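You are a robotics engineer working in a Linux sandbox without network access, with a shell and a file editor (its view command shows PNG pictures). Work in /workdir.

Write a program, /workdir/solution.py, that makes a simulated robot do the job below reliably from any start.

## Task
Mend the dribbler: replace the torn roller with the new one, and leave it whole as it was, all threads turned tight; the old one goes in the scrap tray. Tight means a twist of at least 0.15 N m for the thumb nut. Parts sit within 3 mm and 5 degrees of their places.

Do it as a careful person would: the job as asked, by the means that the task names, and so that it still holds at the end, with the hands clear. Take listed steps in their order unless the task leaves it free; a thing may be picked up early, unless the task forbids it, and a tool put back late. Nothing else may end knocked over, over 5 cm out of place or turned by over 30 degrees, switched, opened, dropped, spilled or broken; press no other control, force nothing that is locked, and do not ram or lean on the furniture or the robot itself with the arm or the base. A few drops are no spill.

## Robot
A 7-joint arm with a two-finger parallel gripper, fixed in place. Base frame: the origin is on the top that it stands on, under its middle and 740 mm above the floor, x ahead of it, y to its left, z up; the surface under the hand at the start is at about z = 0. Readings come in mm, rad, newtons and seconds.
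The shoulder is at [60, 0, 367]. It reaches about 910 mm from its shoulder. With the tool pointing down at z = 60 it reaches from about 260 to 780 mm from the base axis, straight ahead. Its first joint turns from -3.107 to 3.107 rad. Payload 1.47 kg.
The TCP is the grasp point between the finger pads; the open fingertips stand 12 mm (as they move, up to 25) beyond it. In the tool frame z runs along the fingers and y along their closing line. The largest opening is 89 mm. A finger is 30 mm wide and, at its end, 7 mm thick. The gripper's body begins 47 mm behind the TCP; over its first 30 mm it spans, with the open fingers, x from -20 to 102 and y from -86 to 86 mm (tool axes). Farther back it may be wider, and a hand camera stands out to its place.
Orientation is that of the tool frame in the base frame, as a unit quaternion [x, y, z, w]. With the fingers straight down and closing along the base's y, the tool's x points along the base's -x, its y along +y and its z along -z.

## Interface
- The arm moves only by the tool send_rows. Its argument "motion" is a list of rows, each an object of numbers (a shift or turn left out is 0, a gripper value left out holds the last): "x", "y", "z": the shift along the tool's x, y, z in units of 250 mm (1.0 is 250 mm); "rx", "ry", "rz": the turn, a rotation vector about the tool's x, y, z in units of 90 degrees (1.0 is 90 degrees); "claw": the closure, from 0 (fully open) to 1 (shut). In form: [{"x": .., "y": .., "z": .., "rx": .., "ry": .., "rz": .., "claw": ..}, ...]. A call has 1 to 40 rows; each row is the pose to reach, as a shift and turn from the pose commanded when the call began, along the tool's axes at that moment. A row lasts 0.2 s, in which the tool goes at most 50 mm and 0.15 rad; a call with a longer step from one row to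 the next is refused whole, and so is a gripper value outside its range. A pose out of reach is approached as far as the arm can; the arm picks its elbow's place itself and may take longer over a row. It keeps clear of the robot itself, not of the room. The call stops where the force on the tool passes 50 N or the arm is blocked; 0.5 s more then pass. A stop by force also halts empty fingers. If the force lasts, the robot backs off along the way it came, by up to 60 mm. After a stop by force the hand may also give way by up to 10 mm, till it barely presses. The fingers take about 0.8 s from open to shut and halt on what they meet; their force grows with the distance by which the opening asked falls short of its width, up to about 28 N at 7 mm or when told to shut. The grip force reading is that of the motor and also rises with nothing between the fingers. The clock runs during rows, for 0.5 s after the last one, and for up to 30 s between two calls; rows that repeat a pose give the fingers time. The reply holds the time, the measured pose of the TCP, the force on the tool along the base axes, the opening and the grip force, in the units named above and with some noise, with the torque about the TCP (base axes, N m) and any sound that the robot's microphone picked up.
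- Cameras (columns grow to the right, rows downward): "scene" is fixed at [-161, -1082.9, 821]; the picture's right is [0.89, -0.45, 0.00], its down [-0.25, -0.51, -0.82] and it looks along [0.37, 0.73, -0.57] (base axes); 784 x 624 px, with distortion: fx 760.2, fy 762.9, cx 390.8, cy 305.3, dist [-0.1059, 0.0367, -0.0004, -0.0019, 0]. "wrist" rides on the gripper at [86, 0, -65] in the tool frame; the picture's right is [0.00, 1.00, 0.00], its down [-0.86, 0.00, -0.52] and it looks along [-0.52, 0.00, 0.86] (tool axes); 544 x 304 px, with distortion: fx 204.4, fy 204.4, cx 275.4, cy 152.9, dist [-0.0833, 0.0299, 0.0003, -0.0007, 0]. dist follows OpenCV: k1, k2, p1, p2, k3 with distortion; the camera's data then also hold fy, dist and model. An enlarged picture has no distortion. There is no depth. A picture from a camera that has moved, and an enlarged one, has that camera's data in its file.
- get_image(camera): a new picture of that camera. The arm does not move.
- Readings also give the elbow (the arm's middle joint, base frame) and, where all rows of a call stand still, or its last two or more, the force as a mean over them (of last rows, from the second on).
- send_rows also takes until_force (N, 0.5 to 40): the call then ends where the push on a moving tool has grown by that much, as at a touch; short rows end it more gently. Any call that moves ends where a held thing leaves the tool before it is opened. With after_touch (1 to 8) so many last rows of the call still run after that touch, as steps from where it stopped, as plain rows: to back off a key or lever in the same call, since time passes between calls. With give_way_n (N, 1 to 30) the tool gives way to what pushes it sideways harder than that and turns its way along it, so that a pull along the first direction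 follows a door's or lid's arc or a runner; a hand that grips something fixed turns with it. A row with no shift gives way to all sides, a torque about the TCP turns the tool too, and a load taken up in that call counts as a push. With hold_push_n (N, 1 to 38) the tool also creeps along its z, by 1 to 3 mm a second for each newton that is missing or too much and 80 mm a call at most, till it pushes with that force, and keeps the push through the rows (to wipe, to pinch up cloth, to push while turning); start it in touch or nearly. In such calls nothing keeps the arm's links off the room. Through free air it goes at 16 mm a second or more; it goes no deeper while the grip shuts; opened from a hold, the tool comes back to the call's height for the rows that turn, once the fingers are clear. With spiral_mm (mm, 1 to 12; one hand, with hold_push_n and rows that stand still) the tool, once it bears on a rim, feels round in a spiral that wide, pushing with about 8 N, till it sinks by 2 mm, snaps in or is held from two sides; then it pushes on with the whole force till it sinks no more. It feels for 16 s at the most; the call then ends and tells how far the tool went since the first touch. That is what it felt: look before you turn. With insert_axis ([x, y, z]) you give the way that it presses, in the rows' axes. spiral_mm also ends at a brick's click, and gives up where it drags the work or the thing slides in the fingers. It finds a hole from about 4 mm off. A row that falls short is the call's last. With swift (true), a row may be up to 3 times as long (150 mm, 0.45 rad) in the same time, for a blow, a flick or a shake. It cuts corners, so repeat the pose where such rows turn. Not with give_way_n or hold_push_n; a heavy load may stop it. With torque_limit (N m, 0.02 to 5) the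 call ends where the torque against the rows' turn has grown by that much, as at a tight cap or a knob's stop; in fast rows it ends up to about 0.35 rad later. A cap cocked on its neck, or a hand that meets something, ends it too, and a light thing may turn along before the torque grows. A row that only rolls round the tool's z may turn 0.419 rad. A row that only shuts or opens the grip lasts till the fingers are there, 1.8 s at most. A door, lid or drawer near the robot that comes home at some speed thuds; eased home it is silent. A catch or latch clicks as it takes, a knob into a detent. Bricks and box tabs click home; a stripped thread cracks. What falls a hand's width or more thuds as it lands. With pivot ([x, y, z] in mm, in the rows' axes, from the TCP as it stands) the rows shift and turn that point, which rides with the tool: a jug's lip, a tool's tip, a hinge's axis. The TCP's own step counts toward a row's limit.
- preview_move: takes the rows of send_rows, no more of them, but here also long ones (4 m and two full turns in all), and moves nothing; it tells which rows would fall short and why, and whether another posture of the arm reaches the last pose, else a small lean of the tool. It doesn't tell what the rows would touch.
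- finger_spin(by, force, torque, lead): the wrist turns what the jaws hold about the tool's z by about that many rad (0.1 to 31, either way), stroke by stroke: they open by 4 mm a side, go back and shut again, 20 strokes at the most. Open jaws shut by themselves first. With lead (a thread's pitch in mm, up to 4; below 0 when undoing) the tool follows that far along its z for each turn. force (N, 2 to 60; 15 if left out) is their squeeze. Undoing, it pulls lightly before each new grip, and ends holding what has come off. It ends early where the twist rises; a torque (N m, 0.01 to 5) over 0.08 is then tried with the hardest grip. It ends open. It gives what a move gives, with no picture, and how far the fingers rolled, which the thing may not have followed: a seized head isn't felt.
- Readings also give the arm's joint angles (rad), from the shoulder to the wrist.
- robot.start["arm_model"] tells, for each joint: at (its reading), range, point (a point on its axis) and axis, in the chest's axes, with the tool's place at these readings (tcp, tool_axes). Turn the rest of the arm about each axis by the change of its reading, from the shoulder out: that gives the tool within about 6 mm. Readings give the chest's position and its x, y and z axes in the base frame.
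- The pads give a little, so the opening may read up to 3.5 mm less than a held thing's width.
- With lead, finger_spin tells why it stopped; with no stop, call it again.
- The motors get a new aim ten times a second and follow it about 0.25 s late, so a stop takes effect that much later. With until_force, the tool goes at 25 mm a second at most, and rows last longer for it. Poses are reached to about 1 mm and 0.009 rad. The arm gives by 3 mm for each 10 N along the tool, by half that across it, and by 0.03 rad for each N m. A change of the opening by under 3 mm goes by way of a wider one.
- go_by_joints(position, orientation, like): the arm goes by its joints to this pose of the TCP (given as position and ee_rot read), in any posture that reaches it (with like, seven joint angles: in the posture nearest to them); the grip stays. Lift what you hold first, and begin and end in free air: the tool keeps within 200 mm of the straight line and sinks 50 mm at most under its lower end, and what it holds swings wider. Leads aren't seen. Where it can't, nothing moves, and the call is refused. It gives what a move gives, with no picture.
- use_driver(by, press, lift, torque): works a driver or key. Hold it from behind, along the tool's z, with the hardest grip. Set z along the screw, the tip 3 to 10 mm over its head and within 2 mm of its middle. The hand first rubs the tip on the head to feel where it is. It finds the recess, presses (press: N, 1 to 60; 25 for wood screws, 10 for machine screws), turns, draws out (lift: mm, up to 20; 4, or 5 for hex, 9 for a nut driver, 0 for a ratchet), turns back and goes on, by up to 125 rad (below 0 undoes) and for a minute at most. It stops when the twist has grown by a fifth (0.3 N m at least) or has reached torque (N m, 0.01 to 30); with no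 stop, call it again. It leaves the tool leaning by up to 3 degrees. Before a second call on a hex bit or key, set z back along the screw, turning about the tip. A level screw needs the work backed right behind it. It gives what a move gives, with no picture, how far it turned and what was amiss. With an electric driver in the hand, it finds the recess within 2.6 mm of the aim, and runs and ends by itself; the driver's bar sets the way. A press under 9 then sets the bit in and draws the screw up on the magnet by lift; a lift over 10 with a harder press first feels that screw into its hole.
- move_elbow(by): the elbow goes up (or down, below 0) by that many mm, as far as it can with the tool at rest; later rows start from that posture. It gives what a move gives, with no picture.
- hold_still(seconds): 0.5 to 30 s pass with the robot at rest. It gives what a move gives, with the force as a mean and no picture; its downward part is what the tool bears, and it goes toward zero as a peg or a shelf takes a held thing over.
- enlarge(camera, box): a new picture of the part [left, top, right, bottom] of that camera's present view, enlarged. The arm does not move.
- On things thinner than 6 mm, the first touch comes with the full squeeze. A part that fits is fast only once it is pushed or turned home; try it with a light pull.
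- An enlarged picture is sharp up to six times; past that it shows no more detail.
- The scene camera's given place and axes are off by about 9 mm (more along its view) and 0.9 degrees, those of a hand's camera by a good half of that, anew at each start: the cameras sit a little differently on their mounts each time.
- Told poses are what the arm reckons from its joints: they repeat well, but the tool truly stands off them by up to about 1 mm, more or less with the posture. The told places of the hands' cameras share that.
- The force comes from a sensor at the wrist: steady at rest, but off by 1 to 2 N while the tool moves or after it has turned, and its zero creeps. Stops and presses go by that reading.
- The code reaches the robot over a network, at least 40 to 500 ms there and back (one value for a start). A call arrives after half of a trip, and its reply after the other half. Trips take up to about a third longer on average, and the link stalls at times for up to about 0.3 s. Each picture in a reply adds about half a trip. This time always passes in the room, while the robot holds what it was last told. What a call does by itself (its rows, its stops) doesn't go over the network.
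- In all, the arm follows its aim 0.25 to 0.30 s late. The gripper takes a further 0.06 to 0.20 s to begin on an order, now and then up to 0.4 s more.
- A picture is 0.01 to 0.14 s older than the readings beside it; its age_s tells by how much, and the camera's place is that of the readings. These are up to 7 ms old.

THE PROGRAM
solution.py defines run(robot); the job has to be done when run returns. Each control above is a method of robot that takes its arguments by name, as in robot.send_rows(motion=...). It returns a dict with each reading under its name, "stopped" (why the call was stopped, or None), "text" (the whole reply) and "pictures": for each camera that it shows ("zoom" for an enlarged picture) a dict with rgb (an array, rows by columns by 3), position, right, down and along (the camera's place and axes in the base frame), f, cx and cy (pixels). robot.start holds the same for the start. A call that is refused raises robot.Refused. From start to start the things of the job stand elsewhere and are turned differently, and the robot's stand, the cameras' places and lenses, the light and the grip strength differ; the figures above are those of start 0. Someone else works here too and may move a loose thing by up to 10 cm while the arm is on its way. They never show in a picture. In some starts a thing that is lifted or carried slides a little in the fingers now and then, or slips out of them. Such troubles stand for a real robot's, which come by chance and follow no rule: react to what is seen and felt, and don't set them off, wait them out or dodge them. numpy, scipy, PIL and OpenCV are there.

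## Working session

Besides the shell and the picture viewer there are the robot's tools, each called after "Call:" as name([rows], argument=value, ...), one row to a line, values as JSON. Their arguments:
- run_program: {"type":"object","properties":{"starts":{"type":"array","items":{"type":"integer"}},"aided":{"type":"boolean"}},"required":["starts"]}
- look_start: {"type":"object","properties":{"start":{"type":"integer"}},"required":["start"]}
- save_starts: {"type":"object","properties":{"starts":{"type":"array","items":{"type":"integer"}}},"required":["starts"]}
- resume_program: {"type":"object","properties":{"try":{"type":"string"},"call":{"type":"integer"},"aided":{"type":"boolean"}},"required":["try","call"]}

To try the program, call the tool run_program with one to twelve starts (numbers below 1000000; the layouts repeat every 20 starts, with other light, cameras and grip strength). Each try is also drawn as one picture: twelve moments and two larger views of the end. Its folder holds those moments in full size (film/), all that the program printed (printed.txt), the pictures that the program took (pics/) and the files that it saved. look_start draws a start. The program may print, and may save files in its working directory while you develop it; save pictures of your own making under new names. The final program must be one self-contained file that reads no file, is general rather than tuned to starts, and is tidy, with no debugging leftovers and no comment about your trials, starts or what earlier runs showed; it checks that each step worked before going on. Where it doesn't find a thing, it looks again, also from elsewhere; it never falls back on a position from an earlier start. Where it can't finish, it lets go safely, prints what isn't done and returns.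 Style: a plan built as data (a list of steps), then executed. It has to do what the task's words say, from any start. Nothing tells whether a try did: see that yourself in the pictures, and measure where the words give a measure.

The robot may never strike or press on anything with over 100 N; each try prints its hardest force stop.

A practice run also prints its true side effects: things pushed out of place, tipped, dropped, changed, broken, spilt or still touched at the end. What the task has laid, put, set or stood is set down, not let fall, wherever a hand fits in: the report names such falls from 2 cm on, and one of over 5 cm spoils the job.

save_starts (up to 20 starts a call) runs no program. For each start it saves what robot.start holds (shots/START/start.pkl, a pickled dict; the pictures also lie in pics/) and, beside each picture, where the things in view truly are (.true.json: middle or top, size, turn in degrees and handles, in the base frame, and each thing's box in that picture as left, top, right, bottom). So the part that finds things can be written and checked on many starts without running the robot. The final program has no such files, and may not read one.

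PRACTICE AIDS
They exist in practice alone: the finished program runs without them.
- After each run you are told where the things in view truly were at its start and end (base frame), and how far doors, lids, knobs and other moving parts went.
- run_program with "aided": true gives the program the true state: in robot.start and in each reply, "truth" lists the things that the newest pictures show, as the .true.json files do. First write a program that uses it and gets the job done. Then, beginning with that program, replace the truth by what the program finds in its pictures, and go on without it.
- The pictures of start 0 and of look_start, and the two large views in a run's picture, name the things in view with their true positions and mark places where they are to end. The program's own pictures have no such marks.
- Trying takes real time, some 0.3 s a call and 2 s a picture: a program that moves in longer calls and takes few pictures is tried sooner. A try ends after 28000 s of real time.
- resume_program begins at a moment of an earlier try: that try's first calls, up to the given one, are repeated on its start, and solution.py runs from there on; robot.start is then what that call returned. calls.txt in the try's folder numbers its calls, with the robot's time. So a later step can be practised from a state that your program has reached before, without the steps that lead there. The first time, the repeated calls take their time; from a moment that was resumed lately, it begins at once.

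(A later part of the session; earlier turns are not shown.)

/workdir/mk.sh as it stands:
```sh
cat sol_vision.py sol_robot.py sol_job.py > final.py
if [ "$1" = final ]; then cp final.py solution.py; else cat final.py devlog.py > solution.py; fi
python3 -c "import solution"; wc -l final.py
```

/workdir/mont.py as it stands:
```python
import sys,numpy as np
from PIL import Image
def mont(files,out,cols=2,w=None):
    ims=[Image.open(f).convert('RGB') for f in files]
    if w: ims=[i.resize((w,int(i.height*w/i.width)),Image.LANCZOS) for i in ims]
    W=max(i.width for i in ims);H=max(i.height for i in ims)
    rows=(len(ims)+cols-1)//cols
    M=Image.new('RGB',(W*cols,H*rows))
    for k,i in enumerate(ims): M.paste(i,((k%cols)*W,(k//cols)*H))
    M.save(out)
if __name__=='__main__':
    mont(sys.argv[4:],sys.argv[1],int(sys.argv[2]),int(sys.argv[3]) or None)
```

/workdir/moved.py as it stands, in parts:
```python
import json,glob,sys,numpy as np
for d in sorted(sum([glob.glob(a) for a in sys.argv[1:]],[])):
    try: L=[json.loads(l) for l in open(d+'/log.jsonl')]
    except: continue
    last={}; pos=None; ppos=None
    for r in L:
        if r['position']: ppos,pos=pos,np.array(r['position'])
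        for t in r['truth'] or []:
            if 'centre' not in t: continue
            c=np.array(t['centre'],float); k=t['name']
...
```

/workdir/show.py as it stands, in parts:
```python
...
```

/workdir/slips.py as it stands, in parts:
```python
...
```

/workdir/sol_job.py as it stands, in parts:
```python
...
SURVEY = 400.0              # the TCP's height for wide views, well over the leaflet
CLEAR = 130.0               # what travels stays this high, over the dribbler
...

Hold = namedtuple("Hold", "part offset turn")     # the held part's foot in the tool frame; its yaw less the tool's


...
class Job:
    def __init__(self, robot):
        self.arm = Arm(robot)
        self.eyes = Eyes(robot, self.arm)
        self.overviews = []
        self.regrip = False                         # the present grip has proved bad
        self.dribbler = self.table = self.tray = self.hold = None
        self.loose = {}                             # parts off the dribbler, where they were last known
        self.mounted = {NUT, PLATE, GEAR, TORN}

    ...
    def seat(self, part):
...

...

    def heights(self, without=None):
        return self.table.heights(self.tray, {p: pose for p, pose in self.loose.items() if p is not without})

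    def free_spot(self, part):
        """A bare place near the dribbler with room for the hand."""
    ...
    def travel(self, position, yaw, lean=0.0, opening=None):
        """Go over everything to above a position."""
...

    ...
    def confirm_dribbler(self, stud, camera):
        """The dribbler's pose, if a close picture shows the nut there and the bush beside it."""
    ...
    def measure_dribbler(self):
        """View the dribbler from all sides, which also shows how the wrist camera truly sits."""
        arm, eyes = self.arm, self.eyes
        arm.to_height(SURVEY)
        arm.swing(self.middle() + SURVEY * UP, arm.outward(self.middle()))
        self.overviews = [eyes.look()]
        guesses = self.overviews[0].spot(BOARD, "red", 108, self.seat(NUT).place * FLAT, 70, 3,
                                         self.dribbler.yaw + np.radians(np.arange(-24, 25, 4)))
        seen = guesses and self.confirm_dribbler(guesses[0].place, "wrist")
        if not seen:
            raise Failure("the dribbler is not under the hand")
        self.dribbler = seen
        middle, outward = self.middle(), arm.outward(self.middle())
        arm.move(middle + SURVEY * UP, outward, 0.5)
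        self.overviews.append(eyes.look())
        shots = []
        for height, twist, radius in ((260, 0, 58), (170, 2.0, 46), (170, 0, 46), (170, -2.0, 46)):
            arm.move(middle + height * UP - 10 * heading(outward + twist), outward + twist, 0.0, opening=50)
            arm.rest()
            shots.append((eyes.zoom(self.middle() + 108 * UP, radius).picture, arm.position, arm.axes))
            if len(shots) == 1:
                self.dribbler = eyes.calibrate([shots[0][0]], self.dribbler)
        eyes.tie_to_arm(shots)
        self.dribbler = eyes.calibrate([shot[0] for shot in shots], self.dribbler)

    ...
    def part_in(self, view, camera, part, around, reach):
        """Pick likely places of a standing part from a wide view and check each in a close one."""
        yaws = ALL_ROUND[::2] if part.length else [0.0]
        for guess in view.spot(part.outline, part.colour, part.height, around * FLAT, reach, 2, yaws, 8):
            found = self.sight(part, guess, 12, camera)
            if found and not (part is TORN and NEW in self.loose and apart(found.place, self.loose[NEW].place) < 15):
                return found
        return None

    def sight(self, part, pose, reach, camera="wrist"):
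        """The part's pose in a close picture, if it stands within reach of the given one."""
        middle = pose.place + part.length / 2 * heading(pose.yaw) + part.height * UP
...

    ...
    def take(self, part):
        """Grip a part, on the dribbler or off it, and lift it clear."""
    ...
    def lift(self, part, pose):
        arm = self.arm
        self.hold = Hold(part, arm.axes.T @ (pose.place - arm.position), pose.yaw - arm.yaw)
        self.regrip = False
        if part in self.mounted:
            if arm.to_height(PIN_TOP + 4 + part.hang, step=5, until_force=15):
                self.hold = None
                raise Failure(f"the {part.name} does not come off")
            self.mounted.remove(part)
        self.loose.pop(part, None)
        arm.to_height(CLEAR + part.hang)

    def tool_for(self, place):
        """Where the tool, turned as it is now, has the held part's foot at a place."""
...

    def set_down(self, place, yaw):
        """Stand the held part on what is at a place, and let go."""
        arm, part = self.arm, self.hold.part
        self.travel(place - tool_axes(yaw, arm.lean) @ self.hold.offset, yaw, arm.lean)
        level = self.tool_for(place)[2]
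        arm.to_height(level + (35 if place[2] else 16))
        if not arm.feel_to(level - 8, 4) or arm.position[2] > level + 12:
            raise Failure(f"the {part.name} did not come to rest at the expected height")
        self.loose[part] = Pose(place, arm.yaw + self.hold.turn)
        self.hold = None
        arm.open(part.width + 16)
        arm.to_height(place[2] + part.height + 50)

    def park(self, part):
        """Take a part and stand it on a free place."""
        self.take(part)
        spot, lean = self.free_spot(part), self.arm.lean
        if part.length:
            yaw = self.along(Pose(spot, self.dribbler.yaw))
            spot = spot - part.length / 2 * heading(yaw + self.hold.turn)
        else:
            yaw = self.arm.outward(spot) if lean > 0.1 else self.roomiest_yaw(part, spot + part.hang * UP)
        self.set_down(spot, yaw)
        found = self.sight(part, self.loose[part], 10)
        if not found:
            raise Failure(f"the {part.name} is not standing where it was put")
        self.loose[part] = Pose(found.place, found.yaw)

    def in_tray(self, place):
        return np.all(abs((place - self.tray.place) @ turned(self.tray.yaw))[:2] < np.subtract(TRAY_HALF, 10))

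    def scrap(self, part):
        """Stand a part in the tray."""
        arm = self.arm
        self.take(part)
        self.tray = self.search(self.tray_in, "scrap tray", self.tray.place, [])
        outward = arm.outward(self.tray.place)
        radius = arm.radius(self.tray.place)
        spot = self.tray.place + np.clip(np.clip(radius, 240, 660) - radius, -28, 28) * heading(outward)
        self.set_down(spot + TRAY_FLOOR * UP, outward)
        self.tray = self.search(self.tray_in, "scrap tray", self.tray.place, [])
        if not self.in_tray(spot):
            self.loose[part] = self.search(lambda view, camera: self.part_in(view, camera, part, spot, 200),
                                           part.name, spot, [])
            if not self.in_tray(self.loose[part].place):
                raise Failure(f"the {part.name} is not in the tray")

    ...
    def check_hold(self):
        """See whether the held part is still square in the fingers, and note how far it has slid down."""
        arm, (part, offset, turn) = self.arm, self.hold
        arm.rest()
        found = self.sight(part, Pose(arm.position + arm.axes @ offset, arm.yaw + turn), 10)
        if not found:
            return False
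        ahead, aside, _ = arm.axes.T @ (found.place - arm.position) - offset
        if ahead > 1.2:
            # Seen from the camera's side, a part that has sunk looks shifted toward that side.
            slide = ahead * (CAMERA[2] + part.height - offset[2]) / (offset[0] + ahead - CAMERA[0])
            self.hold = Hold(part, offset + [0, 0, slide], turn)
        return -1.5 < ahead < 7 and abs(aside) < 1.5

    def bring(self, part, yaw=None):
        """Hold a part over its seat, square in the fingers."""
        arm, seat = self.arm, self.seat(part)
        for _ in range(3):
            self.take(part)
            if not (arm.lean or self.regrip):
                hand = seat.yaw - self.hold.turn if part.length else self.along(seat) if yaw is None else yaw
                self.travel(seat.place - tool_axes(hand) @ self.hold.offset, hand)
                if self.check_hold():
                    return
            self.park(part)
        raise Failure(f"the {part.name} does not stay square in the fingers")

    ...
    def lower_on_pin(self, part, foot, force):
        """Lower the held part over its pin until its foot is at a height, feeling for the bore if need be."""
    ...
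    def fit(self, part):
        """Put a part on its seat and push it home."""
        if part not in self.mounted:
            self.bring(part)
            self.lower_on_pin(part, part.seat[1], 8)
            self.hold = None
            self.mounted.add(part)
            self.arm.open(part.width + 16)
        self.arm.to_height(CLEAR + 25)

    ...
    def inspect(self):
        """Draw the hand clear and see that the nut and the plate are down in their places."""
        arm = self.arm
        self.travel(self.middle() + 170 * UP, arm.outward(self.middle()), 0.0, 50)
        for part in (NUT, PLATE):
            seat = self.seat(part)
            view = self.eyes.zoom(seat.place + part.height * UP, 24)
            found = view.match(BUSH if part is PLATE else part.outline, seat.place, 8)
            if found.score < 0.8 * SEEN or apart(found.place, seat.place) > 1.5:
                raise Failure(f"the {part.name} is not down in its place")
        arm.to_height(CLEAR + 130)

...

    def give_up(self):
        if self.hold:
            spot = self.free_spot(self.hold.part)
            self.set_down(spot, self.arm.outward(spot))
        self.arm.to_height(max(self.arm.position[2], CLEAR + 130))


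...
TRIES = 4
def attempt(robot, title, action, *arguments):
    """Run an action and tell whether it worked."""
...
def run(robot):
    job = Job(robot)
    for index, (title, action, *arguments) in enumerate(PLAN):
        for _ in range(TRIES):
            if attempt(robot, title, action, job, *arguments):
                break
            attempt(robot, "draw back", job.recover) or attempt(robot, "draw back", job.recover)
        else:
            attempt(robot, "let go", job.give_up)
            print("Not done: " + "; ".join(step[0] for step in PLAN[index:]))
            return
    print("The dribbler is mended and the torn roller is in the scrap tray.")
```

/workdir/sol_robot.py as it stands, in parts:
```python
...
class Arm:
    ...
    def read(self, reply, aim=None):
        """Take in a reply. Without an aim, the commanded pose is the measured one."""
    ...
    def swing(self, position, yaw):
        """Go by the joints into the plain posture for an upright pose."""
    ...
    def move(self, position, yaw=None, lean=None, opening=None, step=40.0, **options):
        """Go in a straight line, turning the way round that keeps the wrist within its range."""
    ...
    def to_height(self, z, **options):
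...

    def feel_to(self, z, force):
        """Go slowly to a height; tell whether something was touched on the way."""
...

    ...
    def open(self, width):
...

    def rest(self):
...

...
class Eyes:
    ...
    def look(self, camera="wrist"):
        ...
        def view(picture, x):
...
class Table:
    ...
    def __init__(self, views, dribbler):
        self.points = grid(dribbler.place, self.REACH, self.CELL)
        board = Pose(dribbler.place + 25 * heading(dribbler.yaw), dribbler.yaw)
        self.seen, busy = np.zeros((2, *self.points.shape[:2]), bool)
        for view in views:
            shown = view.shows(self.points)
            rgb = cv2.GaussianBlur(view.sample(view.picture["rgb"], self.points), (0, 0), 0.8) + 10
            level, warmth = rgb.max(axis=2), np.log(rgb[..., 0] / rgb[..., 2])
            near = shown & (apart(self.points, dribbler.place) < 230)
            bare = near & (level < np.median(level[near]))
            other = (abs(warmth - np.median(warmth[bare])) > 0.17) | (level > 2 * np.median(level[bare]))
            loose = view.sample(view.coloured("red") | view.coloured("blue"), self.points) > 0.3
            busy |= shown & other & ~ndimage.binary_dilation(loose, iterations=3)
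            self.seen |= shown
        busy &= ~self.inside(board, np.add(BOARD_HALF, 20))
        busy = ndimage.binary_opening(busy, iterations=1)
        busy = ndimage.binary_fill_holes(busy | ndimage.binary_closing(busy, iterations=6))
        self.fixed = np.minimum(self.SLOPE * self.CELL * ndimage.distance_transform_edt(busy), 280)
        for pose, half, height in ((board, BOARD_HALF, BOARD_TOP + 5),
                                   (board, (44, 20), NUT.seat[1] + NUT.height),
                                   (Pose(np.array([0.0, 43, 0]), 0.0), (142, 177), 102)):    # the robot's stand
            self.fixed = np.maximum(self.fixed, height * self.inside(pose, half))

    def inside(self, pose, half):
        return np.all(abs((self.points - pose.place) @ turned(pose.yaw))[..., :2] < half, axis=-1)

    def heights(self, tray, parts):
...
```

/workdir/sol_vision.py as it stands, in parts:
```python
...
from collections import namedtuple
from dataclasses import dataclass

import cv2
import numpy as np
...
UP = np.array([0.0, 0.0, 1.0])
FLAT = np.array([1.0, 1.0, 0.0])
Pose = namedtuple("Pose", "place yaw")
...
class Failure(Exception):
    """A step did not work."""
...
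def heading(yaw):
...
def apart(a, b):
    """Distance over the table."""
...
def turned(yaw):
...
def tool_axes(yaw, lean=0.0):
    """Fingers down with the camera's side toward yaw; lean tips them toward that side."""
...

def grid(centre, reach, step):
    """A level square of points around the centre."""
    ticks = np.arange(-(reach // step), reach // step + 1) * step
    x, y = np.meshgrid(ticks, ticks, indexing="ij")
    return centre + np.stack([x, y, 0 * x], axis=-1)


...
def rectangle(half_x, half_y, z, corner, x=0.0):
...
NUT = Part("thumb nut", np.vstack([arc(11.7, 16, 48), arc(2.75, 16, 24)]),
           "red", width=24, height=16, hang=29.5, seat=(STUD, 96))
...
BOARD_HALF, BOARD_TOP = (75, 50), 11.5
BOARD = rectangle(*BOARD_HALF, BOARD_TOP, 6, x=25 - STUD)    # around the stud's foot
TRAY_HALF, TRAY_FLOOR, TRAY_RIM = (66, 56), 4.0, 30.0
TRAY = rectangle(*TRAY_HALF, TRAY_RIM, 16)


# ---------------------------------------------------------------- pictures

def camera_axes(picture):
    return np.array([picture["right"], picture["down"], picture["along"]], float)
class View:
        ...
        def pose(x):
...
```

```bash
cd /workdir; mkdir -p bak; cp sol_*.py bak/; python3 - <<'E'
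import re
s=open('sol_job.py').read()
def rep(a,b,n=1):
    global s
    assert s.count(a)>=1,a
    if n==1: assert s.count(a)==1,a
    s=s.replace(a,b)
rep('''Hold = namedtuple("Hold", "part offset turn")     # the held part's foot in the tool frame; its yaw less the tool's
''','''# A held part, its foot in the tool frame, its yaw less the tool's, and the tool's lean that has it upright.
Hold = namedtuple("Hold", "part offset turn lean")
''')
rep('''        self.overviews = []
''','''        self.overviews = []
        self.sides = cycle((0.0, 0.7, -0.7))        # each new try at measuring looks from other sides
''')
rep('''    def heights(self, without=None):''','''    def in_tray(self, place):
        return within(place, self.tray, np.subtract(TRAY_HALF, 5))

    def support(self, place):
        """The height of what a part would stand on at a place."""
        if within(place, board_of(self.dribbler), BOARD_HALF):
            return BOARD_TOP
        return TRAY_FLOOR if self.in_tray(place) else 0.0

    def heights(self, without=None):''')
rep('''    def in_tray(self, place):
        return np.all(abs((place - self.tray.place) @ turned(self.tray.yaw))[:2] < np.subtract(TRAY_HALF, 10))

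''','')
rep('''        arm, eyes = self.arm, self.eyes
        arm.to_height(SURVEY)
        arm.swing(self.middle() + SURVEY * UP, arm.outward(self.middle()))
        self.overviews = [eyes.look()]
        guesses = self.overviews[0].spot(BOARD, "red", 108, self.seat(NUT).place * FLAT, 70, 3,
                                         self.dribbler.yaw + np.radians(np.arange(-24, 25, 4)))
        seen = guesses and self.confirm_dribbler(guesses[0].place, "wrist")
        if not seen:
            raise Failure("the dribbler is not under the hand")
        self.dribbler = seen
        middle, outward = self.middle(), arm.outward(self.middle())
        arm.move(middle + SURVEY * UP, outward, 0.5)
        self.overviews.append(eyes.look())
        shots = []
        for height, twist, radius in ((260, 0, 58), (170, 2.0, 46), (170, 0, 46), (170, -2.0, 46)):
''','''        arm, eyes, side = self.arm, self.eyes, next(self.sides)
        over, outward = self.middle() + SURVEY * UP, arm.outward(self.middle())
        arm.to_height(SURVEY)
        arm.swing(over, outward)
        self.overviews = [eyes.look()]
        arm.move(over, outward, 0.5)
        self.overviews.append(eyes.look())
        for twist in (side, 1.6 + side, -1.6 + side):
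            arm.move(over, outward + twist, 0.0)
            guesses = eyes.look().spot(BOARD, "red", 108, self.seat(NUT).place * FLAT, 70, 3,
                                       self.dribbler.yaw + np.radians(np.arange(-24, 25, 4)))
            seen = guesses and self.confirm_dribbler(guesses[0].place, "wrist")
            if seen:
                break
        else:
            raise Failure("the dribbler is not under the hand")
        self.dribbler = seen
        middle, outward, shots = self.middle(), arm.outward(self.middle()) + side, []
        for height, twist, radius in ((260, 0, 58), (170, 2.0, 46), (170, 0, 46), (170, -2.0, 46)):
''')
rep('''        for guess in view.spot(part.outline, part.colour, part.height, around * FLAT, reach, 2, yaws, 8):
            found = self.sight(part, guess, 12, camera)
''','''        for guess in view.spot(part.outline, part.colour, part.height, around * FLAT, reach, 2, yaws, 8):
            ray = guess.place + part.height * UP - view.position
            for level in (BOARD_TOP, TRAY_FLOOR, 0.0):
                place = guess.place + ray * level / ray[2]
                if self.support(place) == level:
                    break
            found = self.sight(part, Pose(place, guess.yaw), 12, camera)
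''')
rep('''pose.yaw - arm.yaw)
        self.regrip = False''','''pose.yaw - arm.yaw, arm.lean)
        self.regrip = False''')
rep('''        arm, part = self.arm, self.hold.part
        self.travel(place - tool_axes(yaw, arm.lean) @ self.hold.offset, yaw, arm.lean)
        level = self.tool_for(place)[2]
        arm.to_height(level + (35 if place[2] else 16))
        if not arm.feel_to(level - 8, 4) or arm.position[2] > level + 12:
            raise Failure(f"the {part.name} did not come to rest at the expected height")
        self.loose[part] = Pose(place, arm.yaw + self.hold.turn)
''','''        arm, (part, offset, turn, lean) = self.arm, self.hold
        self.travel(place - tool_axes(yaw, lean) @ offset, yaw, lean)
        level = self.tool_for(place)[2]
        arm.to_height(level + 35)
        if not arm.feel_to(place[2] + 15, 4) or arm.position[2] > level + 12:
            self.table.avoid(place)
            raise Failure(f"the {part.name} did not come to rest at the expected height")
        self.loose[part] = Pose(place, arm.yaw + turn)
''')
rep("spot, lean = self.free_spot(part), self.arm.lean","spot, lean = self.free_spot(part), self.hold.lean")
rep("found = self.sight(part, self.loose[part], 10)\n        if not found:\n            raise Failure(f\"the {part.name} is not standing","found = self.sight(part, self.loose[part], 16)\n        if not found:\n            raise Failure(f\"the {part.name} is not standing")
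rep("np.clip(np.clip(radius, 240, 660) - radius, -28, 28)","np.clip(np.clip(radius, 280, 640) - radius, -34, 34)")
rep("arm, (part, offset, turn) = self.arm, self.hold\n        arm.rest()","arm, (part, offset, turn, _) = self.arm, self.hold\n        arm.rest()")
rep("self.hold = Hold(part, offset + [0, 0, slide], turn)","self.hold = self.hold._replace(offset=offset + [0, 0, slide])")
rep("if not (arm.lean or self.regrip):","if not (self.hold.lean or self.regrip):")
rep("        arm, seat = self.arm, self.seat(part)\n        for _ in range(3):\n            self.take(part)","        seat = self.seat(part)\n        for _ in range(3):\n            self.take(part)")
rep('''        if part not in self.mounted:
            self.bring(part)
            self.lower_on_pin(part, part.seat[1], 8)
            self.hold = None
            self.mounted.add(part)
            self.arm.open(part.width + 16)
''','''        self.bring(part)
        self.lower_on_pin(part, part.seat[1], 8)
        self.hold = None
        self.mounted.add(part)
        self.arm.open(part.width + 16)
''')
rep('''    def give_up(self):
        if self.hold:
            spot = self.free_spot(self.hold.part)
            self.set_down(spot, self.arm.outward(spot))
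        self.arm.to_height(max(self.arm.position[2], CLEAR + 130))
''','''    def put_away(self):
        if self.hold:
            spot = self.free_spot(self.hold.part)
            self.set_down(spot, self.arm.outward(spot))

    def withdraw(self):
        self.hold = None
        self.arm.open(max(self.arm.opening, 20) + 12)
        self.arm.to_height(max(self.arm.position[2], CLEAR + 130))
''')
rep('''            attempt(robot, "let go", job.give_up)
''','''            any(attempt(robot, "set down what is held", job.put_away) for _ in range(TRIES))
            attempt(robot, "let go", job.withdraw)
''')
open('sol_job.py','w').write(s)

s=open('sol_vision.py').read()
rep("from dataclasses import dataclass\n","from dataclasses import dataclass\nfrom itertools import cycle\n")
rep('''def grid(centre''','''def within(points, pose, half):
    """Whether points lie over a rectangle of the given half sides."""
    return np.all(abs((points - pose.place) @ turned(pose.yaw))[..., :2] < half, axis=-1)


def grid(centre''')
rep('''TRAY = rectangle(*TRAY_HALF, TRAY_RIM, 16)
''','''TRAY = rectangle(*TRAY_HALF, TRAY_RIM, 16)


def board_of(dribbler):
    return Pose(dribbler.place + 25 * heading(dribbler.yaw), dribbler.yaw)
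''')
open('sol_vision.py','w').write(s)

s=open('sol_robot.py').read()
rep("board = Pose(dribbler.place + 25 * heading(dribbler.yaw), dribbler.yaw)","board = board_of(dribbler)")
rep('''    def inside(self, pose, half):
        return np.all(abs((self.points - pose.place) @ turned(pose.yaw))[..., :2] < half, axis=-1)
''','''    def avoid(self, place):
        self.seen &= apart(self.points, place) > 25
''')
s=s.replace("self.inside(","within(self.points, ")
open('sol_robot.py','w').write(s)
E
sh mk.sh; grep -n "within(self.points" sol_robot.py
```

```text
1062 final.py
232:        busy &= ~within(self.points, board, np.add(BOARD_HALF, 20))
239:            self.fixed = np.maximum(self.fixed, height * within(self.points, pose, half))
246:        heights = np.maximum(self.fixed, TRAY_RIM * within(self.points, tray, TRAY_HALF)) if tray else self.fixed
249:            covered = within(self.points, middle, ((part.width + part.length) / 2, part.width / 2))
```

Call:
run_program(starts=[117,108,200,202,204,205,207,209,210,214,215,219], aided=true)

```text
start 117: the program ran to its end; ended at 536 s after 300 calls; force stops 0; side effects: none; picture: runs/015_start117/film.png
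truly, at the start (base frame, mm): new roller middle [320.0, -122.0, 28.0], turned -169.0 degrees; drive gear middle [456.0, -74.0, 84.0], turned -45.0 degrees; side plate middle [473.0, -91.0, 98.0], turned -45.0 degrees; thumb nut middle [490.0, -108.0, 104.0], turned -45.0 degrees; torn roller middle [456.0, -74.0, 49.0], turned -45.0 degrees; scrap tray top [343.0, 71.0, 4.0], turned -45.0 degrees; leaflet middle [567.0, 103.0, 133.0], turned -42.0 degrees; scrap tray middle [343.0, 71.0, 15.0], turned -45.0 degrees
truly, at the end (base frame, mm): new roller middle [456.0, -74.0, 49.0], turned 169.0 degrees; drive gear middle [456.0, -74.0, 84.0], turned -40.0 degrees; side plate middle [473.0, -91.0, 98.0], turned -45.0 degrees; thumb nut middle [490.0, -108.0, 104.0], turned 132.0 degrees; torn roller middle [344.0, 72.0, 32.0], turned -136.0 degrees; scrap tray top [343.0, 71.0, 4.0], turned -45.0 degrees; leaflet middle [567.0, 103.0, 133.0], turned -42.0 degrees; scrap tray middle [343.0, 71.0, 15.0], turned -45.0 degrees
put the torn roller in the scrap tray: the part slipped out of the fingers
The dribbler is mended and the torn roller is in the scrap tray.
t 535.4 calls 300

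start 108: the program ran to its end; ended at 413 s after 278 calls; force stops 0; side effects: none; picture: runs/015_start108/film.png
truly, at the start (base frame, mm): new roller middle [194.0, -470.0, 28.0], turned -135.0 degrees; drive gear middle [170.0, -325.0, 84.0], turned -90.0 degrees; side plate middle [170.0, -349.0, 98.0], turned -90.0 degrees; thumb nut middle [170.0, -373.0, 104.0], turned -90.0 degrees; torn roller middle [170.0, -325.0, 49.0], turned -90.0 degrees; scrap tray top [176.0, -166.0, 4.0], turned -79.0 degrees
truly, at the end (base frame, mm): new roller middle [170.0, -325.0, 49.0], turned -142.0 degrees; drive gear middle [170.0, -325.0, 84.0], turned -90.0 degrees; side plate middle [170.0, -349.0, 98.0], turned -90.0 degrees; thumb nut middle [170.0, -373.0, 104.0], turned 91.0 degrees; torn roller middle [196.0, -193.0, 32.0], turned -55.0 degrees; scrap tray top [176.0, -166.0, 4.0], turned -79.0 degrees; scrap tray middle [176.0, -166.0, 15.0], turned -79.0 degrees; leaflet middle [451.0, -329.0, 133.0], turned -103.0 degrees
The dribbler is mended and the torn roller is in the scrap tray.
t 412.5 calls 278

start 200: the program ran to its end; ended at 796 s after 330 calls; force stops 1, the hardest at 50 N; side effects: none; picture: runs/015_start200/film.png
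truly, at the start (base frame, mm): new roller middle [286.0, -412.0, 28.0], turned -154.0 degrees; drive gear middle [270.0, -275.0, 84.0], turned -90.0 degrees; side plate middle [270.0, -299.0, 98.0], turned -90.0 degrees; thumb nut middle [270.0, -323.0, 104.0], turned -90.0 degrees; torn roller middle [270.0, -275.0, 49.0], turned -90.0 degrees; scrap tray top [276.0, -35.0, 4.0], turned -102.0 degrees
truly, at the end (base frame, mm): new roller middle [270.0, -275.0, 49.0], turned -166.0 degrees; drive gear middle [270.0, -275.0, 84.0], turned -90.0 degrees; side plate middle [270.0, -299.0, 98.0], turned -89.0 degrees; thumb nut middle [130.0, -299.0, 8.0], turned -32.0 degrees; torn roller middle [308.0, -38.0, 32.0], turned -8.0 degrees; scrap tray top [275.0, -35.0, 4.0], turned -102.0 degrees; scrap tray middle [275.0, -35.0, 15.0], turned -102.0 degrees; leaflet middle [505.0, -308.0, 133.0], turned -92.0 degrees
fit the side plate: the part slipped out of the fingers
fit the side plate: the side plate does not stay in place
fit the side plate: the side plate does not stay in place
fit the side plate: the side plate does not stay in place
Not done: fit the side plate; start the thumb nut on its thread; run the thumb nut down; tighten the thumb nut; check the dribbler with the hand clear
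t 795.9 calls 330

start 202: the program ran to its end; ended at 538 s after 328 calls; force stops 0; side effects: none; picture: runs/015_start202/film.png
truly, at the start (base frame, mm): new roller middle [294.0, -248.0, 28.0], turned -167.0 degrees; drive gear middle [230.0, -425.0, 84.0], turned 90.0 degrees; side plate middle [230.0, -401.0, 98.0], turned 90.0 degrees; thumb nut middle [230.0, -377.0, 104.0], turned 90.0 degrees; torn roller middle [230.0, -425.0, 49.0], turned 90.0 degrees; scrap tray top [304.0, -597.0, 4.0], turned 117.0 degrees
truly, at the end (base frame, mm): new roller middle [230.0, -425.0, 49.0], turned 150.0 degrees; drive gear middle [230.0, -425.0, 84.0], turned 90.0 degrees; side plate middle [231.0, -401.0, 98.0], turned 90.0 degrees; thumb nut middle [230.0, -377.0, 104.0], turned -135.0 degrees; torn roller middle [304.0, -592.0, 32.0], turned 113.0 degrees; scrap tray top [304.0, -598.0, 4.0], turned 117.0 degrees; leaflet middle [-36.0, -467.0, 133.0], turned 98.0 degrees; scrap tray middle [304.0, -598.0, 15.0], turned 117.0 degrees
lay the side plate aside: the part slipped out of the fingers
fit the side plate: the part slipped out of the fingers
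The dribbler is mended and the torn roller is in the scrap tray.
t 538.4 calls 328

start 204: the program ran to its end; ended at 308 s after 171 calls; force stops 0; side effects: none; picture: runs/015_start204/film.png
truly, at the start (base frame, mm): new roller middle [468.0, 157.0, 28.0], turned -95.0 degrees; drive gear middle [325.0, 170.0, 84.0], turned 0.0 degrees; side plate middle [349.0, 170.0, 98.0], turned 0.0 degrees; thumb nut middle [373.0, 170.0, 104.0], turned 0.0 degrees; torn roller middle [325.0, 170.0, 49.0], turned 0.0 degrees; scrap tray top [196.0, 141.0, 4.0], turned 8.0 degrees; leaflet middle [325.0, 418.0, 133.0], turned -3.0 degrees; scrap tray middle [196.0, 141.0, 15.0], turned 8.0 degrees
truly, at the end (base frame, mm): new roller middle [468.0, 157.0, 28.0], turned -95.0 degrees; drive gear middle [388.0, -42.0, 7.0], turned -8.0 degrees; side plate middle [441.0, 41.0, 8.0], turned 1.0 degrees; thumb nut middle [357.0, 34.0, 8.0], turned 57.0 degrees; torn roller middle [548.0, 64.0, 28.0], turned 7.0 degrees; scrap tray top [196.0, 141.0, 4.0], turned 8.0 degrees; scrap tray middle [196.0, 141.0, 15.0], turned 8.0 degrees; leaflet middle [325.0, 418.0, 133.0], turned -3.0 degrees
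put the torn roller in the scrap tray: the arm was stopped: stopped in row 5: the arm was blocked (arm near the robot's body); the commanded pose is now the measured one
put the torn roller in the scrap tray: the arm was stopped: stopped in row 5: the arm was blocked (arm near the robot's body); the commanded pose is now the measured one
put the torn roller in the scrap tray: the arm was stopped: stopped in row 4: the arm was blocked (arm near the robot's body); the commanded pose is now the measured one
put the torn roller in the scrap tray: the arm was stopped: stopped in row 5: the arm was blocked (arm near the robot's body); the commanded pose is now the measured one
Not done: put the torn roller in the scrap tray; fit the new roller; fit the drive gear; fit the side plate; start the thumb nut on its thread; run the thumb nut down; tighten the thumb nut; check the dribbler with the hand clear
t 307.9 calls 171

start 205: the program ran to its end; ended at 399 s after 276 calls; force stops 0; side effects: none; picture: runs/015_start205/film.png
truly, at the start (base frame, mm): new roller middle [431.0, -187.0, 28.0], turned -14.0 degrees; drive gear middle [527.0, -145.0, 84.0], turned -45.0 degrees; side plate middle [544.0, -162.0, 98.0], turned -45.0 degrees; thumb nut middle [561.0, -179.0, 104.0], turned -45.0 degrees; torn roller middle [527.0, -145.0, 49.0], turned -45.0 degrees; scrap tray top [409.0, 35.0, 4.0], turned -72.0 degrees
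truly, at the end (base frame, mm): new roller middle [527.0, -145.0, 49.0], turned 2.0 degrees; drive gear middle [527.0, -145.0, 84.0], turned -45.0 degrees; side plate middle [544.0, -162.0, 98.0], turned -45.0 degrees; thumb nut middle [561.0, -179.0, 104.0], turned 125.0 degrees; torn roller middle [410.0, 36.0, 32.0], turned 6.0 degrees; scrap tray top [409.0, 35.0, 4.0], turned -72.0 degrees; leaflet middle [719.0, 71.0, 133.0], turned -51.0 degrees; scrap tray middle [409.0, 35.0, 15.0], turned -72.0 degrees
The dribbler is mended and the torn roller is in the scrap tray.
t 398.5 calls 276

start 207: the program ran to its end; ended at 445 s after 278 calls; force stops 0; side effects: none; picture: runs/015_start207/film.png
truly, at the start (base frame, mm): new roller middle [371.0, -68.0, 28.0], turned -43.0 degrees; drive gear middle [492.0, -180.0, 84.0], turned -45.0 degrees; side plate middle [508.0, -197.0, 98.0], turned -45.0 degrees; thumb nut middle [525.0, -214.0, 104.0], turned -45.0 degrees; torn roller middle [492.0, -180.0, 49.0], turned -45.0 degrees; scrap tray top [289.0, -126.0, 4.0], turned -43.0 degrees; scrap tray middle [289.0, -126.0, 15.0], turned -43.0 degrees
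truly, at the end (base frame, mm): new roller middle [491.0, -180.0, 49.0], turned -76.0 degrees; drive gear middle [492.0, -180.0, 84.0], turned -45.0 degrees; side plate middle [509.0, -197.0, 98.0], turned -45.0 degrees; thumb nut middle [525.0, -214.0, 104.0], turned 124.0 degrees; torn roller middle [306.0, -134.0, 32.0], turned -29.0 degrees; scrap tray top [289.0, -126.0, 4.0], turned -43.0 degrees; leaflet middle [692.0, -127.0, 133.0], turned -37.0 degrees; scrap tray middle [289.0, -126.0, 15.0], turned -43.0 degrees
The dribbler is mended and the torn roller is in the scrap tray.
t 444.4 calls 278

start 209: the program ran to its end; ended at 466 s after 315 calls; force stops 0; side effects: none; picture: runs/015_start209/film.png
truly, at the start (base frame, mm): new roller middle [739.0, -339.0, 28.0], turned 19.0 degrees; drive gear middle [527.0, -145.0, 84.0], turned -45.0 degrees; side plate middle [544.0, -162.0, 98.0], turned -45.0 degrees; thumb nut middle [561.0, -179.0, 104.0], turned -45.0 degrees; torn roller middle [527.0, -145.0, 49.0], turned -45.0 degrees; scrap tray top [315.0, -52.0, 4.0], turned -63.0 degrees; scrap tray middle [315.0, -52.0, 15.0], turned -63.0 degrees; leaflet middle [703.0, 51.0, 133.0], turned -35.0 degrees
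truly, at the end (base frame, mm): new roller middle [527.0, -144.0, 49.0], turned 1.0 degrees; drive gear middle [527.0, -145.0, 84.0], turned 80.0 degrees; side plate middle [544.0, -162.0, 98.0], turned -45.0 degrees; thumb nut middle [561.0, -179.0, 104.0], turned 123.0 degrees; torn roller middle [335.0, -54.0, 32.0], turned -11.0 degrees; scrap tray top [315.0, -52.0, 4.0], turned -63.0 degrees; leaflet middle [703.0, 51.0, 133.0], turned -35.0 degrees; scrap tray middle [315.0, -52.0, 15.0], turned -63.0 degrees
lay the drive gear aside: the part slipped out of the fingers
The dribbler is mended and the torn roller is in the scrap tray.
t 466.1 calls 315

start 210: the program ran to its end; ended at 685 s after 273 calls; force stops 0; side effects: none; picture: runs/015_start210/film.png
truly, at the start (base frame, mm): new roller middle [82.0, -473.0, 28.0], turned -166.0 degrees; drive gear middle [220.0, -325.0, 84.0], turned -90.0 degrees; side plate middle [220.0, -349.0, 98.0], turned -90.0 degrees; thumb nut middle [220.0, -373.0, 104.0], turned -90.0 degrees; torn roller middle [220.0, -325.0, 49.0], turned -90.0 degrees; scrap tray top [167.0, -173.0, 4.0], turned -67.0 degrees; leaflet middle [381.0, -471.0, 133.0], turned -94.0 degrees
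truly, at the end (base frame, mm): new roller middle [220.0, -325.0, 49.0], turned -169.0 degrees; drive gear middle [220.0, -325.0, 84.0], turned -90.0 degrees; side plate middle [397.0, -201.0, 8.0], turned -97.0 degrees; thumb nut middle [80.0, -349.0, 8.0], turned -32.0 degrees; torn roller middle [185.0, -201.0, 32.0], turned -57.0 degrees; scrap tray top [167.0, -173.0, 4.0], turned -67.0 degrees; leaflet middle [381.0, -471.0, 133.0], turned -94.0 degrees; scrap tray middle [167.0, -173.0, 15.0], turned -67.0 degrees
fit the side plate: the side plate does not stay in place
fit the side plate: the side plate does not stay in place
fit the side plate: the side plate does not stay in place
fit the side plate: the side plate does not stay in place
Not done: fit the side plate; start the thumb nut on its thread; run the thumb nut down; tighten the thumb nut; check the dribbler with the hand clear
t 684.5 calls 273

start 214: the program ran to its end; ended at 464 s after 280 calls; force stops 0; side effects: none; picture: runs/015_start214/film.png
truly, at the start (base frame, mm): new roller middle [452.0, -31.0, 28.0], turned -68.0 degrees; drive gear middle [375.0, 170.0, 84.0], turned 0.0 degrees; side plate middle [399.0, 170.0, 98.0], turned 0.0 degrees; thumb nut middle [423.0, 170.0, 104.0], turned 0.0 degrees; torn roller middle [375.0, 170.0, 49.0], turned 0.0 degrees; scrap tray top [227.0, 184.0, 4.0], turned 7.0 degrees; leaflet middle [352.0, 384.0, 133.0], turned -1.0 degrees; scrap tray middle [227.0, 184.0, 15.0], turned 7.0 degrees
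truly, at the end (base frame, mm): new roller middle [375.0, 170.0, 49.0], turned -64.0 degrees; drive gear middle [375.0, 170.0, 84.0], turned 0.0 degrees; side plate middle [400.0, 170.0, 98.0], turned 0.0 degrees; thumb nut middle [423.0, 170.0, 104.0], turned 171.0 degrees; torn roller middle [248.0, 208.0, 32.0], turned 48.0 degrees; scrap tray top [227.0, 184.0, 4.0], turned 7.0 degrees; leaflet middle [352.0, 384.0, 133.0], turned -1.0 degrees; scrap tray middle [227.0, 184.0, 15.0], turned 7.0 degrees
The dribbler is mended and the torn roller is in the scrap tray.
t 464.0 calls 280

start 215: the program ran to its end; ended at 477 s after 276 calls; force stops 0; side effects: none; picture: runs/015_start215/film.png
truly, at the start (base frame, mm): new roller middle [547.0, -60.0, 28.0], turned 30.0 degrees; drive gear middle [456.0, -145.0, 84.0], turned -45.0 degrees; side plate middle [473.0, -162.0, 98.0], turned -45.0 degrees; thumb nut middle [490.0, -179.0, 104.0], turned -45.0 degrees; torn roller middle [456.0, -145.0, 49.0], turned -45.0 degrees; scrap tray top [302.0, -70.0, 4.0], turned -84.0 degrees; leaflet middle [649.0, 59.0, 133.0], turned -52.0 degrees
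truly, at the end (base frame, mm): new roller middle [456.0, -145.0, 49.0], turned -8.0 degrees; drive gear middle [457.0, -145.0, 84.0], turned -45.0 degrees; side plate middle [473.0, -162.0, 98.0], turned -45.0 degrees; thumb nut middle [490.0, -179.0, 104.0], turned 131.0 degrees; torn roller middle [329.0, -78.0, 32.0], turned -16.0 degrees; scrap tray top [302.0, -70.0, 4.0], turned -84.0 degrees; scrap tray middle [302.0, -70.0, 15.0], turned -84.0 degrees; leaflet middle [649.0, 59.0, 133.0], turned -52.0 degrees
The dribbler is mended and the torn roller is in the scrap tray.
t 476.6 calls 276

start 219: the program ran to its end; ended at 594 s after 473 calls; force stops 0; side effects: dribbler nut on the floor; picture: runs/015_start219/film.png
truly, at the start (base frame, mm): new roller middle [432.0, 123.0, 28.0], turned -147.0 degrees; drive gear middle [491.0, 251.0, 84.0], turned -135.0 degrees; side plate middle [474.0, 234.0, 98.0], turned -135.0 degrees; thumb nut middle [457.0, 217.0, 104.0], turned -135.0 degrees; torn roller middle [491.0, 251.0, 49.0], turned -135.0 degrees; scrap tray top [602.0, 379.0, 4.0], turned -172.0 degrees; leaflet middle [645.0, 105.0, 133.0], turned -128.0 degrees
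truly, at the end (base frame, mm): new roller middle [491.0, 251.0, 49.0], turned -17.0 degrees; drive gear middle [491.0, 251.0, 84.0], turned -135.0 degrees; side plate middle [475.0, 235.0, 98.0], turned -135.0 degrees; thumb nut middle [-466.0, -72.0, -732.0], turned 22.0 degrees; torn roller middle [585.0, 366.0, 32.0], turned -146.0 degrees; scrap tray top [603.0, 380.0, 4.0], turned -172.0 degrees; scrap tray middle [603.0, 380.0, 15.0], turned -172.0 degrees; leaflet middle [645.0, 105.0, 133.0], turned -128.0 degrees
lay the thumb nut aside: the part slipped out of the fingers
lay the thumb nut aside: the thumb nut does not stay in place
start the thumb nut on its thread: the thumb nut does not stay square in the fingers
start the thumb nut on its thread: the thumb nut does not stay square in the fingers
start the thumb nut on its thread: the part slipped out of the fingers
start the thumb nut on its thread: the thumb nut does not stay in place
Not done: start the thumb nut on its thread; run the thumb nut down; tighten the thumb nut; check the dribbler with the hand clear
t 594.3 calls 473
```

```bash
cd /workdir; python3 slips.py 'runs/015*'; python3 moved.py 'runs/015*'
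```

```text
015_start117 144 scrap.search.view_from_above.travel t 268.8 from [456.0, -74.0, 188.0] stop [361.0, 50.0, 283.0] [('torn roller', [456, -74, 157], [417, -22, 28], 0)]
015_start219 101 park.set_down.travel t 159.2 from [458.0, 217.0, 159.0] stop [390.0, 315.0, 159.0] [('thumb nut', [458, 217, 137], [391, 144, 8], 180)]
015_start219 414 start_nut.bring.park.set_down.travel t 555.7 from [458.0, 217.0, 159.0] stop [441.0, 241.0, 159.0] [('thumb nut', [461, 216, 135], [277, 407, 16], 86)]
015_start202 117 recover.open side plate [365, -346, 7] -> [352, -346, 7] tcp [363, -319, 29] [363, -319, 30]
015_start202 209 fit.bring.take.lift.to_height side plate [363, -314, 8] -> [393, -321, 8] tcp [363, -319, 25] [362, -319, 155]
015_start210 187 fit.bring.take.approach side plate [312, -173, 8] -> [335, -180, 8] tcp [313, -167, 156] [312, -166, 58]
015_start210 188 fit.bring.take.approach.sight.zoom side plate [335, -180, 8] -> [366, -191, 8] tcp [312, -166, 58] [312, -166, 58]
015_start210 189 oach.search.view_from_above.travel.to_height side plate [366, -191, 8] -> [397, -201, 8] tcp [312, -166, 58] [313, -168, 157]
```

```bash
cd /workdir; python3 show.py 015_start210 180 215 side | cut -c1-170; grep -n "" runs/015_start210/match.txt | tail -22
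```

```text
180 check_hold.sight.zoom side[312, -173, 8]y-90t0
181 fit.lower_on_pin.to_height [220.3, -324.4, 137.6] w 37.2 F [0, 0, 0] Tz 0.0 j7 0.5  side[312, -173, 8]y-90t0 
182 lower_on_pin.feel_to.to_height [220.2, -323.5, 103.1] w 37.2 F [0, 0, 0] Tz 0.0 j7 0.4 STOP side[312, -173, 8]y-90t0 
183 fit.open [220.2, -323.5, 103.1] w 53.2 F [0, 0, 0] Tz 0.0 j7 0.4  side[312, -173, 8]y-90t0 
184 fit.to_height [220.9, -324.3, 155.6] w 53.2 F [0, 0, 0] Tz 0.0 j7 0.5  side[312, -173, 8]y-90t0 
185 take.approach.travel [313.1, -167.6, 156.8] w 41.2 F [0, 0, 0] Tz 0.0 j7 1.0  side[312, -173, 8]y-90t0 
186 approach.sight.zoom side[312, -173, 8]y-90t0
187 bring.take.approach [312.1, -166.2, 58.7] w 41.2 F [0, 0, 0] Tz 0.0 j7 1.0  side[335, -180, 8]y-92t0 
188 approach.sight.zoom side[366, -191, 8]y-92t1
189 view_from_above.travel.to_height [313.4, -168.4, 157.1] w 41.2 F [0, 0, 0] Tz -0.01 j7 1.0  side[397, -201, 8]y-97t0 
190 search.view_from_above.travel [315.9, -152.9, 302.7] w 41.2 F [1, 0, 0] Tz -0.02 j7 0.0  side[397, -201, 8]y-97t0 
191 search.view_from_above.look side[397, -201, 8]y-97t0
192 part_in.sight.zoom side[397, -201, 8]y-97t0
193 take.approach.travel [398.4, -197.1, 154.7] w 41.2 F [0, 0, 0] Tz 0.01 j7 1.2  side[397, -201, 8]y-97t0 
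194 approach.sight.zoom side[397, -201, 8]y-97t0
195 search.view_from_above.travel [402.7, -182.5, 300.8] w 41.2 F [1, 0, 1] Tz -0.01 j7 -0.0  side[397, -201, 8]y-97t0 
196 search.view_from_above.look side[397, -201, 8]y-97t0
197 part_in.sight.zoom side[397, -201, 8]y-97t0
198 take.approach.travel [398.0, -196.3, 155.2] w 41.2 F [0, 0, 0] Tz 0.0 j7 1.2  side[397, -201, 8]y-97t0 
199 approach.sight.zoom side[397, -201, 8]y-97t0
200 search.view_from_above.travel [402.4, -181.1, 301.1] w 41.2 F [0, 1, 1] Tz 0.0 j7 -0.0  side[397, -201, 8]y-97t0 
201 search.view_from_above.look side[397, -201, 8]y-97t0
202 part_in.sight.zoom side[397, -201, 8]y-97t0
203 take.approach.travel [398.5, -196.5, 155.1] w 41.2 F [0, 0, 0] Tz 0.0 j7 1.1  side[397, -201, 8]y-97t0 
204 approach.sight.zoom side[397, -201, 8]y-97t0
205 search.view_from_above.travel [402.7, -180.5, 300.9] w 41.2 F [1, 1, 1] Tz -0.01 j7 -0.0  side[397, -201, 8]y-97t0 
206 search.view_from_above.look side[397, -201, 8]y-97t0
207 part_in.sight.zoom side[397, -201, 8]y-97t0
208 recover.open [402.7, -180.7, 300.6] w 53.2 F [1, 1, 0] Tz -0.01 j7 -0.0  side[397, -201, 8]y-97t0 
209 take.approach.travel [398.0, -196.4, 154.9] w 41.2 F [0, 0, 0] Tz 0.01 j7 1.2  side[397, -201, 8]y-97t0 
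210 approach.sight.zoom side[397, -201, 8]y-97t0
211 search.view_from_above.travel [402.5, -181.2, 300.1] w 41.2 F [0, 1, 0] Tz 0.0 j7 -0.0  side[397, -201, 8]y-97t0 
212 search.view_from_above.look side[397, -201, 8]y-97t0
213 part_in.sight.zoom side[397, -201, 8]y-97t0
214 take.approach.travel [398.4, -195.7, 155.2] w 41.2 F [0, 0, 0] Tz 0.01 j7 1.2  side[397, -201, 8]y-97t0 
215 approach.sight.zoom side[397, -201, 8]y-97t0
49:215 156 near [ 398.9 -176.5    0. ] d [  2.9 -23.4] yaw 266.0 q 0.18
50:218 156 near [ 398.9 -176.5    0. ] d [0.1 0.3] yaw 262.6 q 0.84
51:220 156 near [ 399.1 -176.2    0. ] d [-19.  -19.3] yaw 261.8 q 0.18
52:223 156 near [ 399.1 -176.2    0. ] d [ 0.1 -0.2] yaw 262.5 q 0.84
53:225 156 near [ 399.1 -176.4    0. ] d [-16.6 -17.1] yaw 261.5 q 0.18
54:228 156 near [ 399.1 -176.4    0. ] d [0.  0.1] yaw 262.6 q 0.83
55:231 156 near [ 399.1 -176.3    0. ] d [-18.9 -17.7] yaw 261.5 q 0.18
56:234 156 near [ 399.1 -174.3    0. ] d [-0.  -1.8] yaw 262.6 q 0.84
57:236 156 near [ 399.1 -176.1    0. ] d [-18.1 -20.3] yaw 261.7 q 0.18
58:239 156 near [ 399.1 -176.1    0. ] d [-0.1 -0.1] yaw 262.6 q 0.82
59:241 156 near [ 399.  -176.2    0. ] d [-23.4 -23.8] yaw 264.8 q 0.17
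60:244 156 near [ 399.  -176.2    0. ] d [-0.1 -0.4] yaw 262.7 q 0.84
61:246 156 near [ 398.9 -176.6    0. ] d [-17.8 -18.4] yaw 261.8 q 0.18
62:249 156 near [ 398.9 -176.6    0. ] d [0.3 0.3] yaw 262.6 q 0.83
63:252 156 near [ 399.2 -176.3    0. ] d [-20.5 -17.6] yaw 261.9 q 0.18
64:255 156 near [ 399.2 -176.3    0. ] d [-0.3  0. ] yaw 262.6 q 0.83
65:257 156 near [ 398.9 -176.2    0. ] d [-19.3 -18.9] yaw 261.7 q 0.18
66:260 156 near [ 398.9 -176.2    0. ] d [0.2 0. ] yaw 262.6 q 0.83
67:262 156 near [ 399.  -176.2    0. ] d [-19.  -17.8] yaw 261.9 q 0.18
68:265 156 near [ 399.  -176.2    0. ] d [-0.1 -0. ] yaw 262.6 q 0.83
69:267 156 near [ 398.9 -176.2    0. ] d [  4.5 -24.4] yaw 266.3 q 0.18
70:270 156 near [ 398.9 -176.2    0. ] d [0.1 0. ] yaw 262.6 q 0.82
```

```bash
cd /workdir; d=runs/015_start210; python3 mont.py /tmp/m.png 2 544 $d/p191*.png $d/p192*.png $d/p194*.png $d/p186*.png
```

```text
(no output)
```

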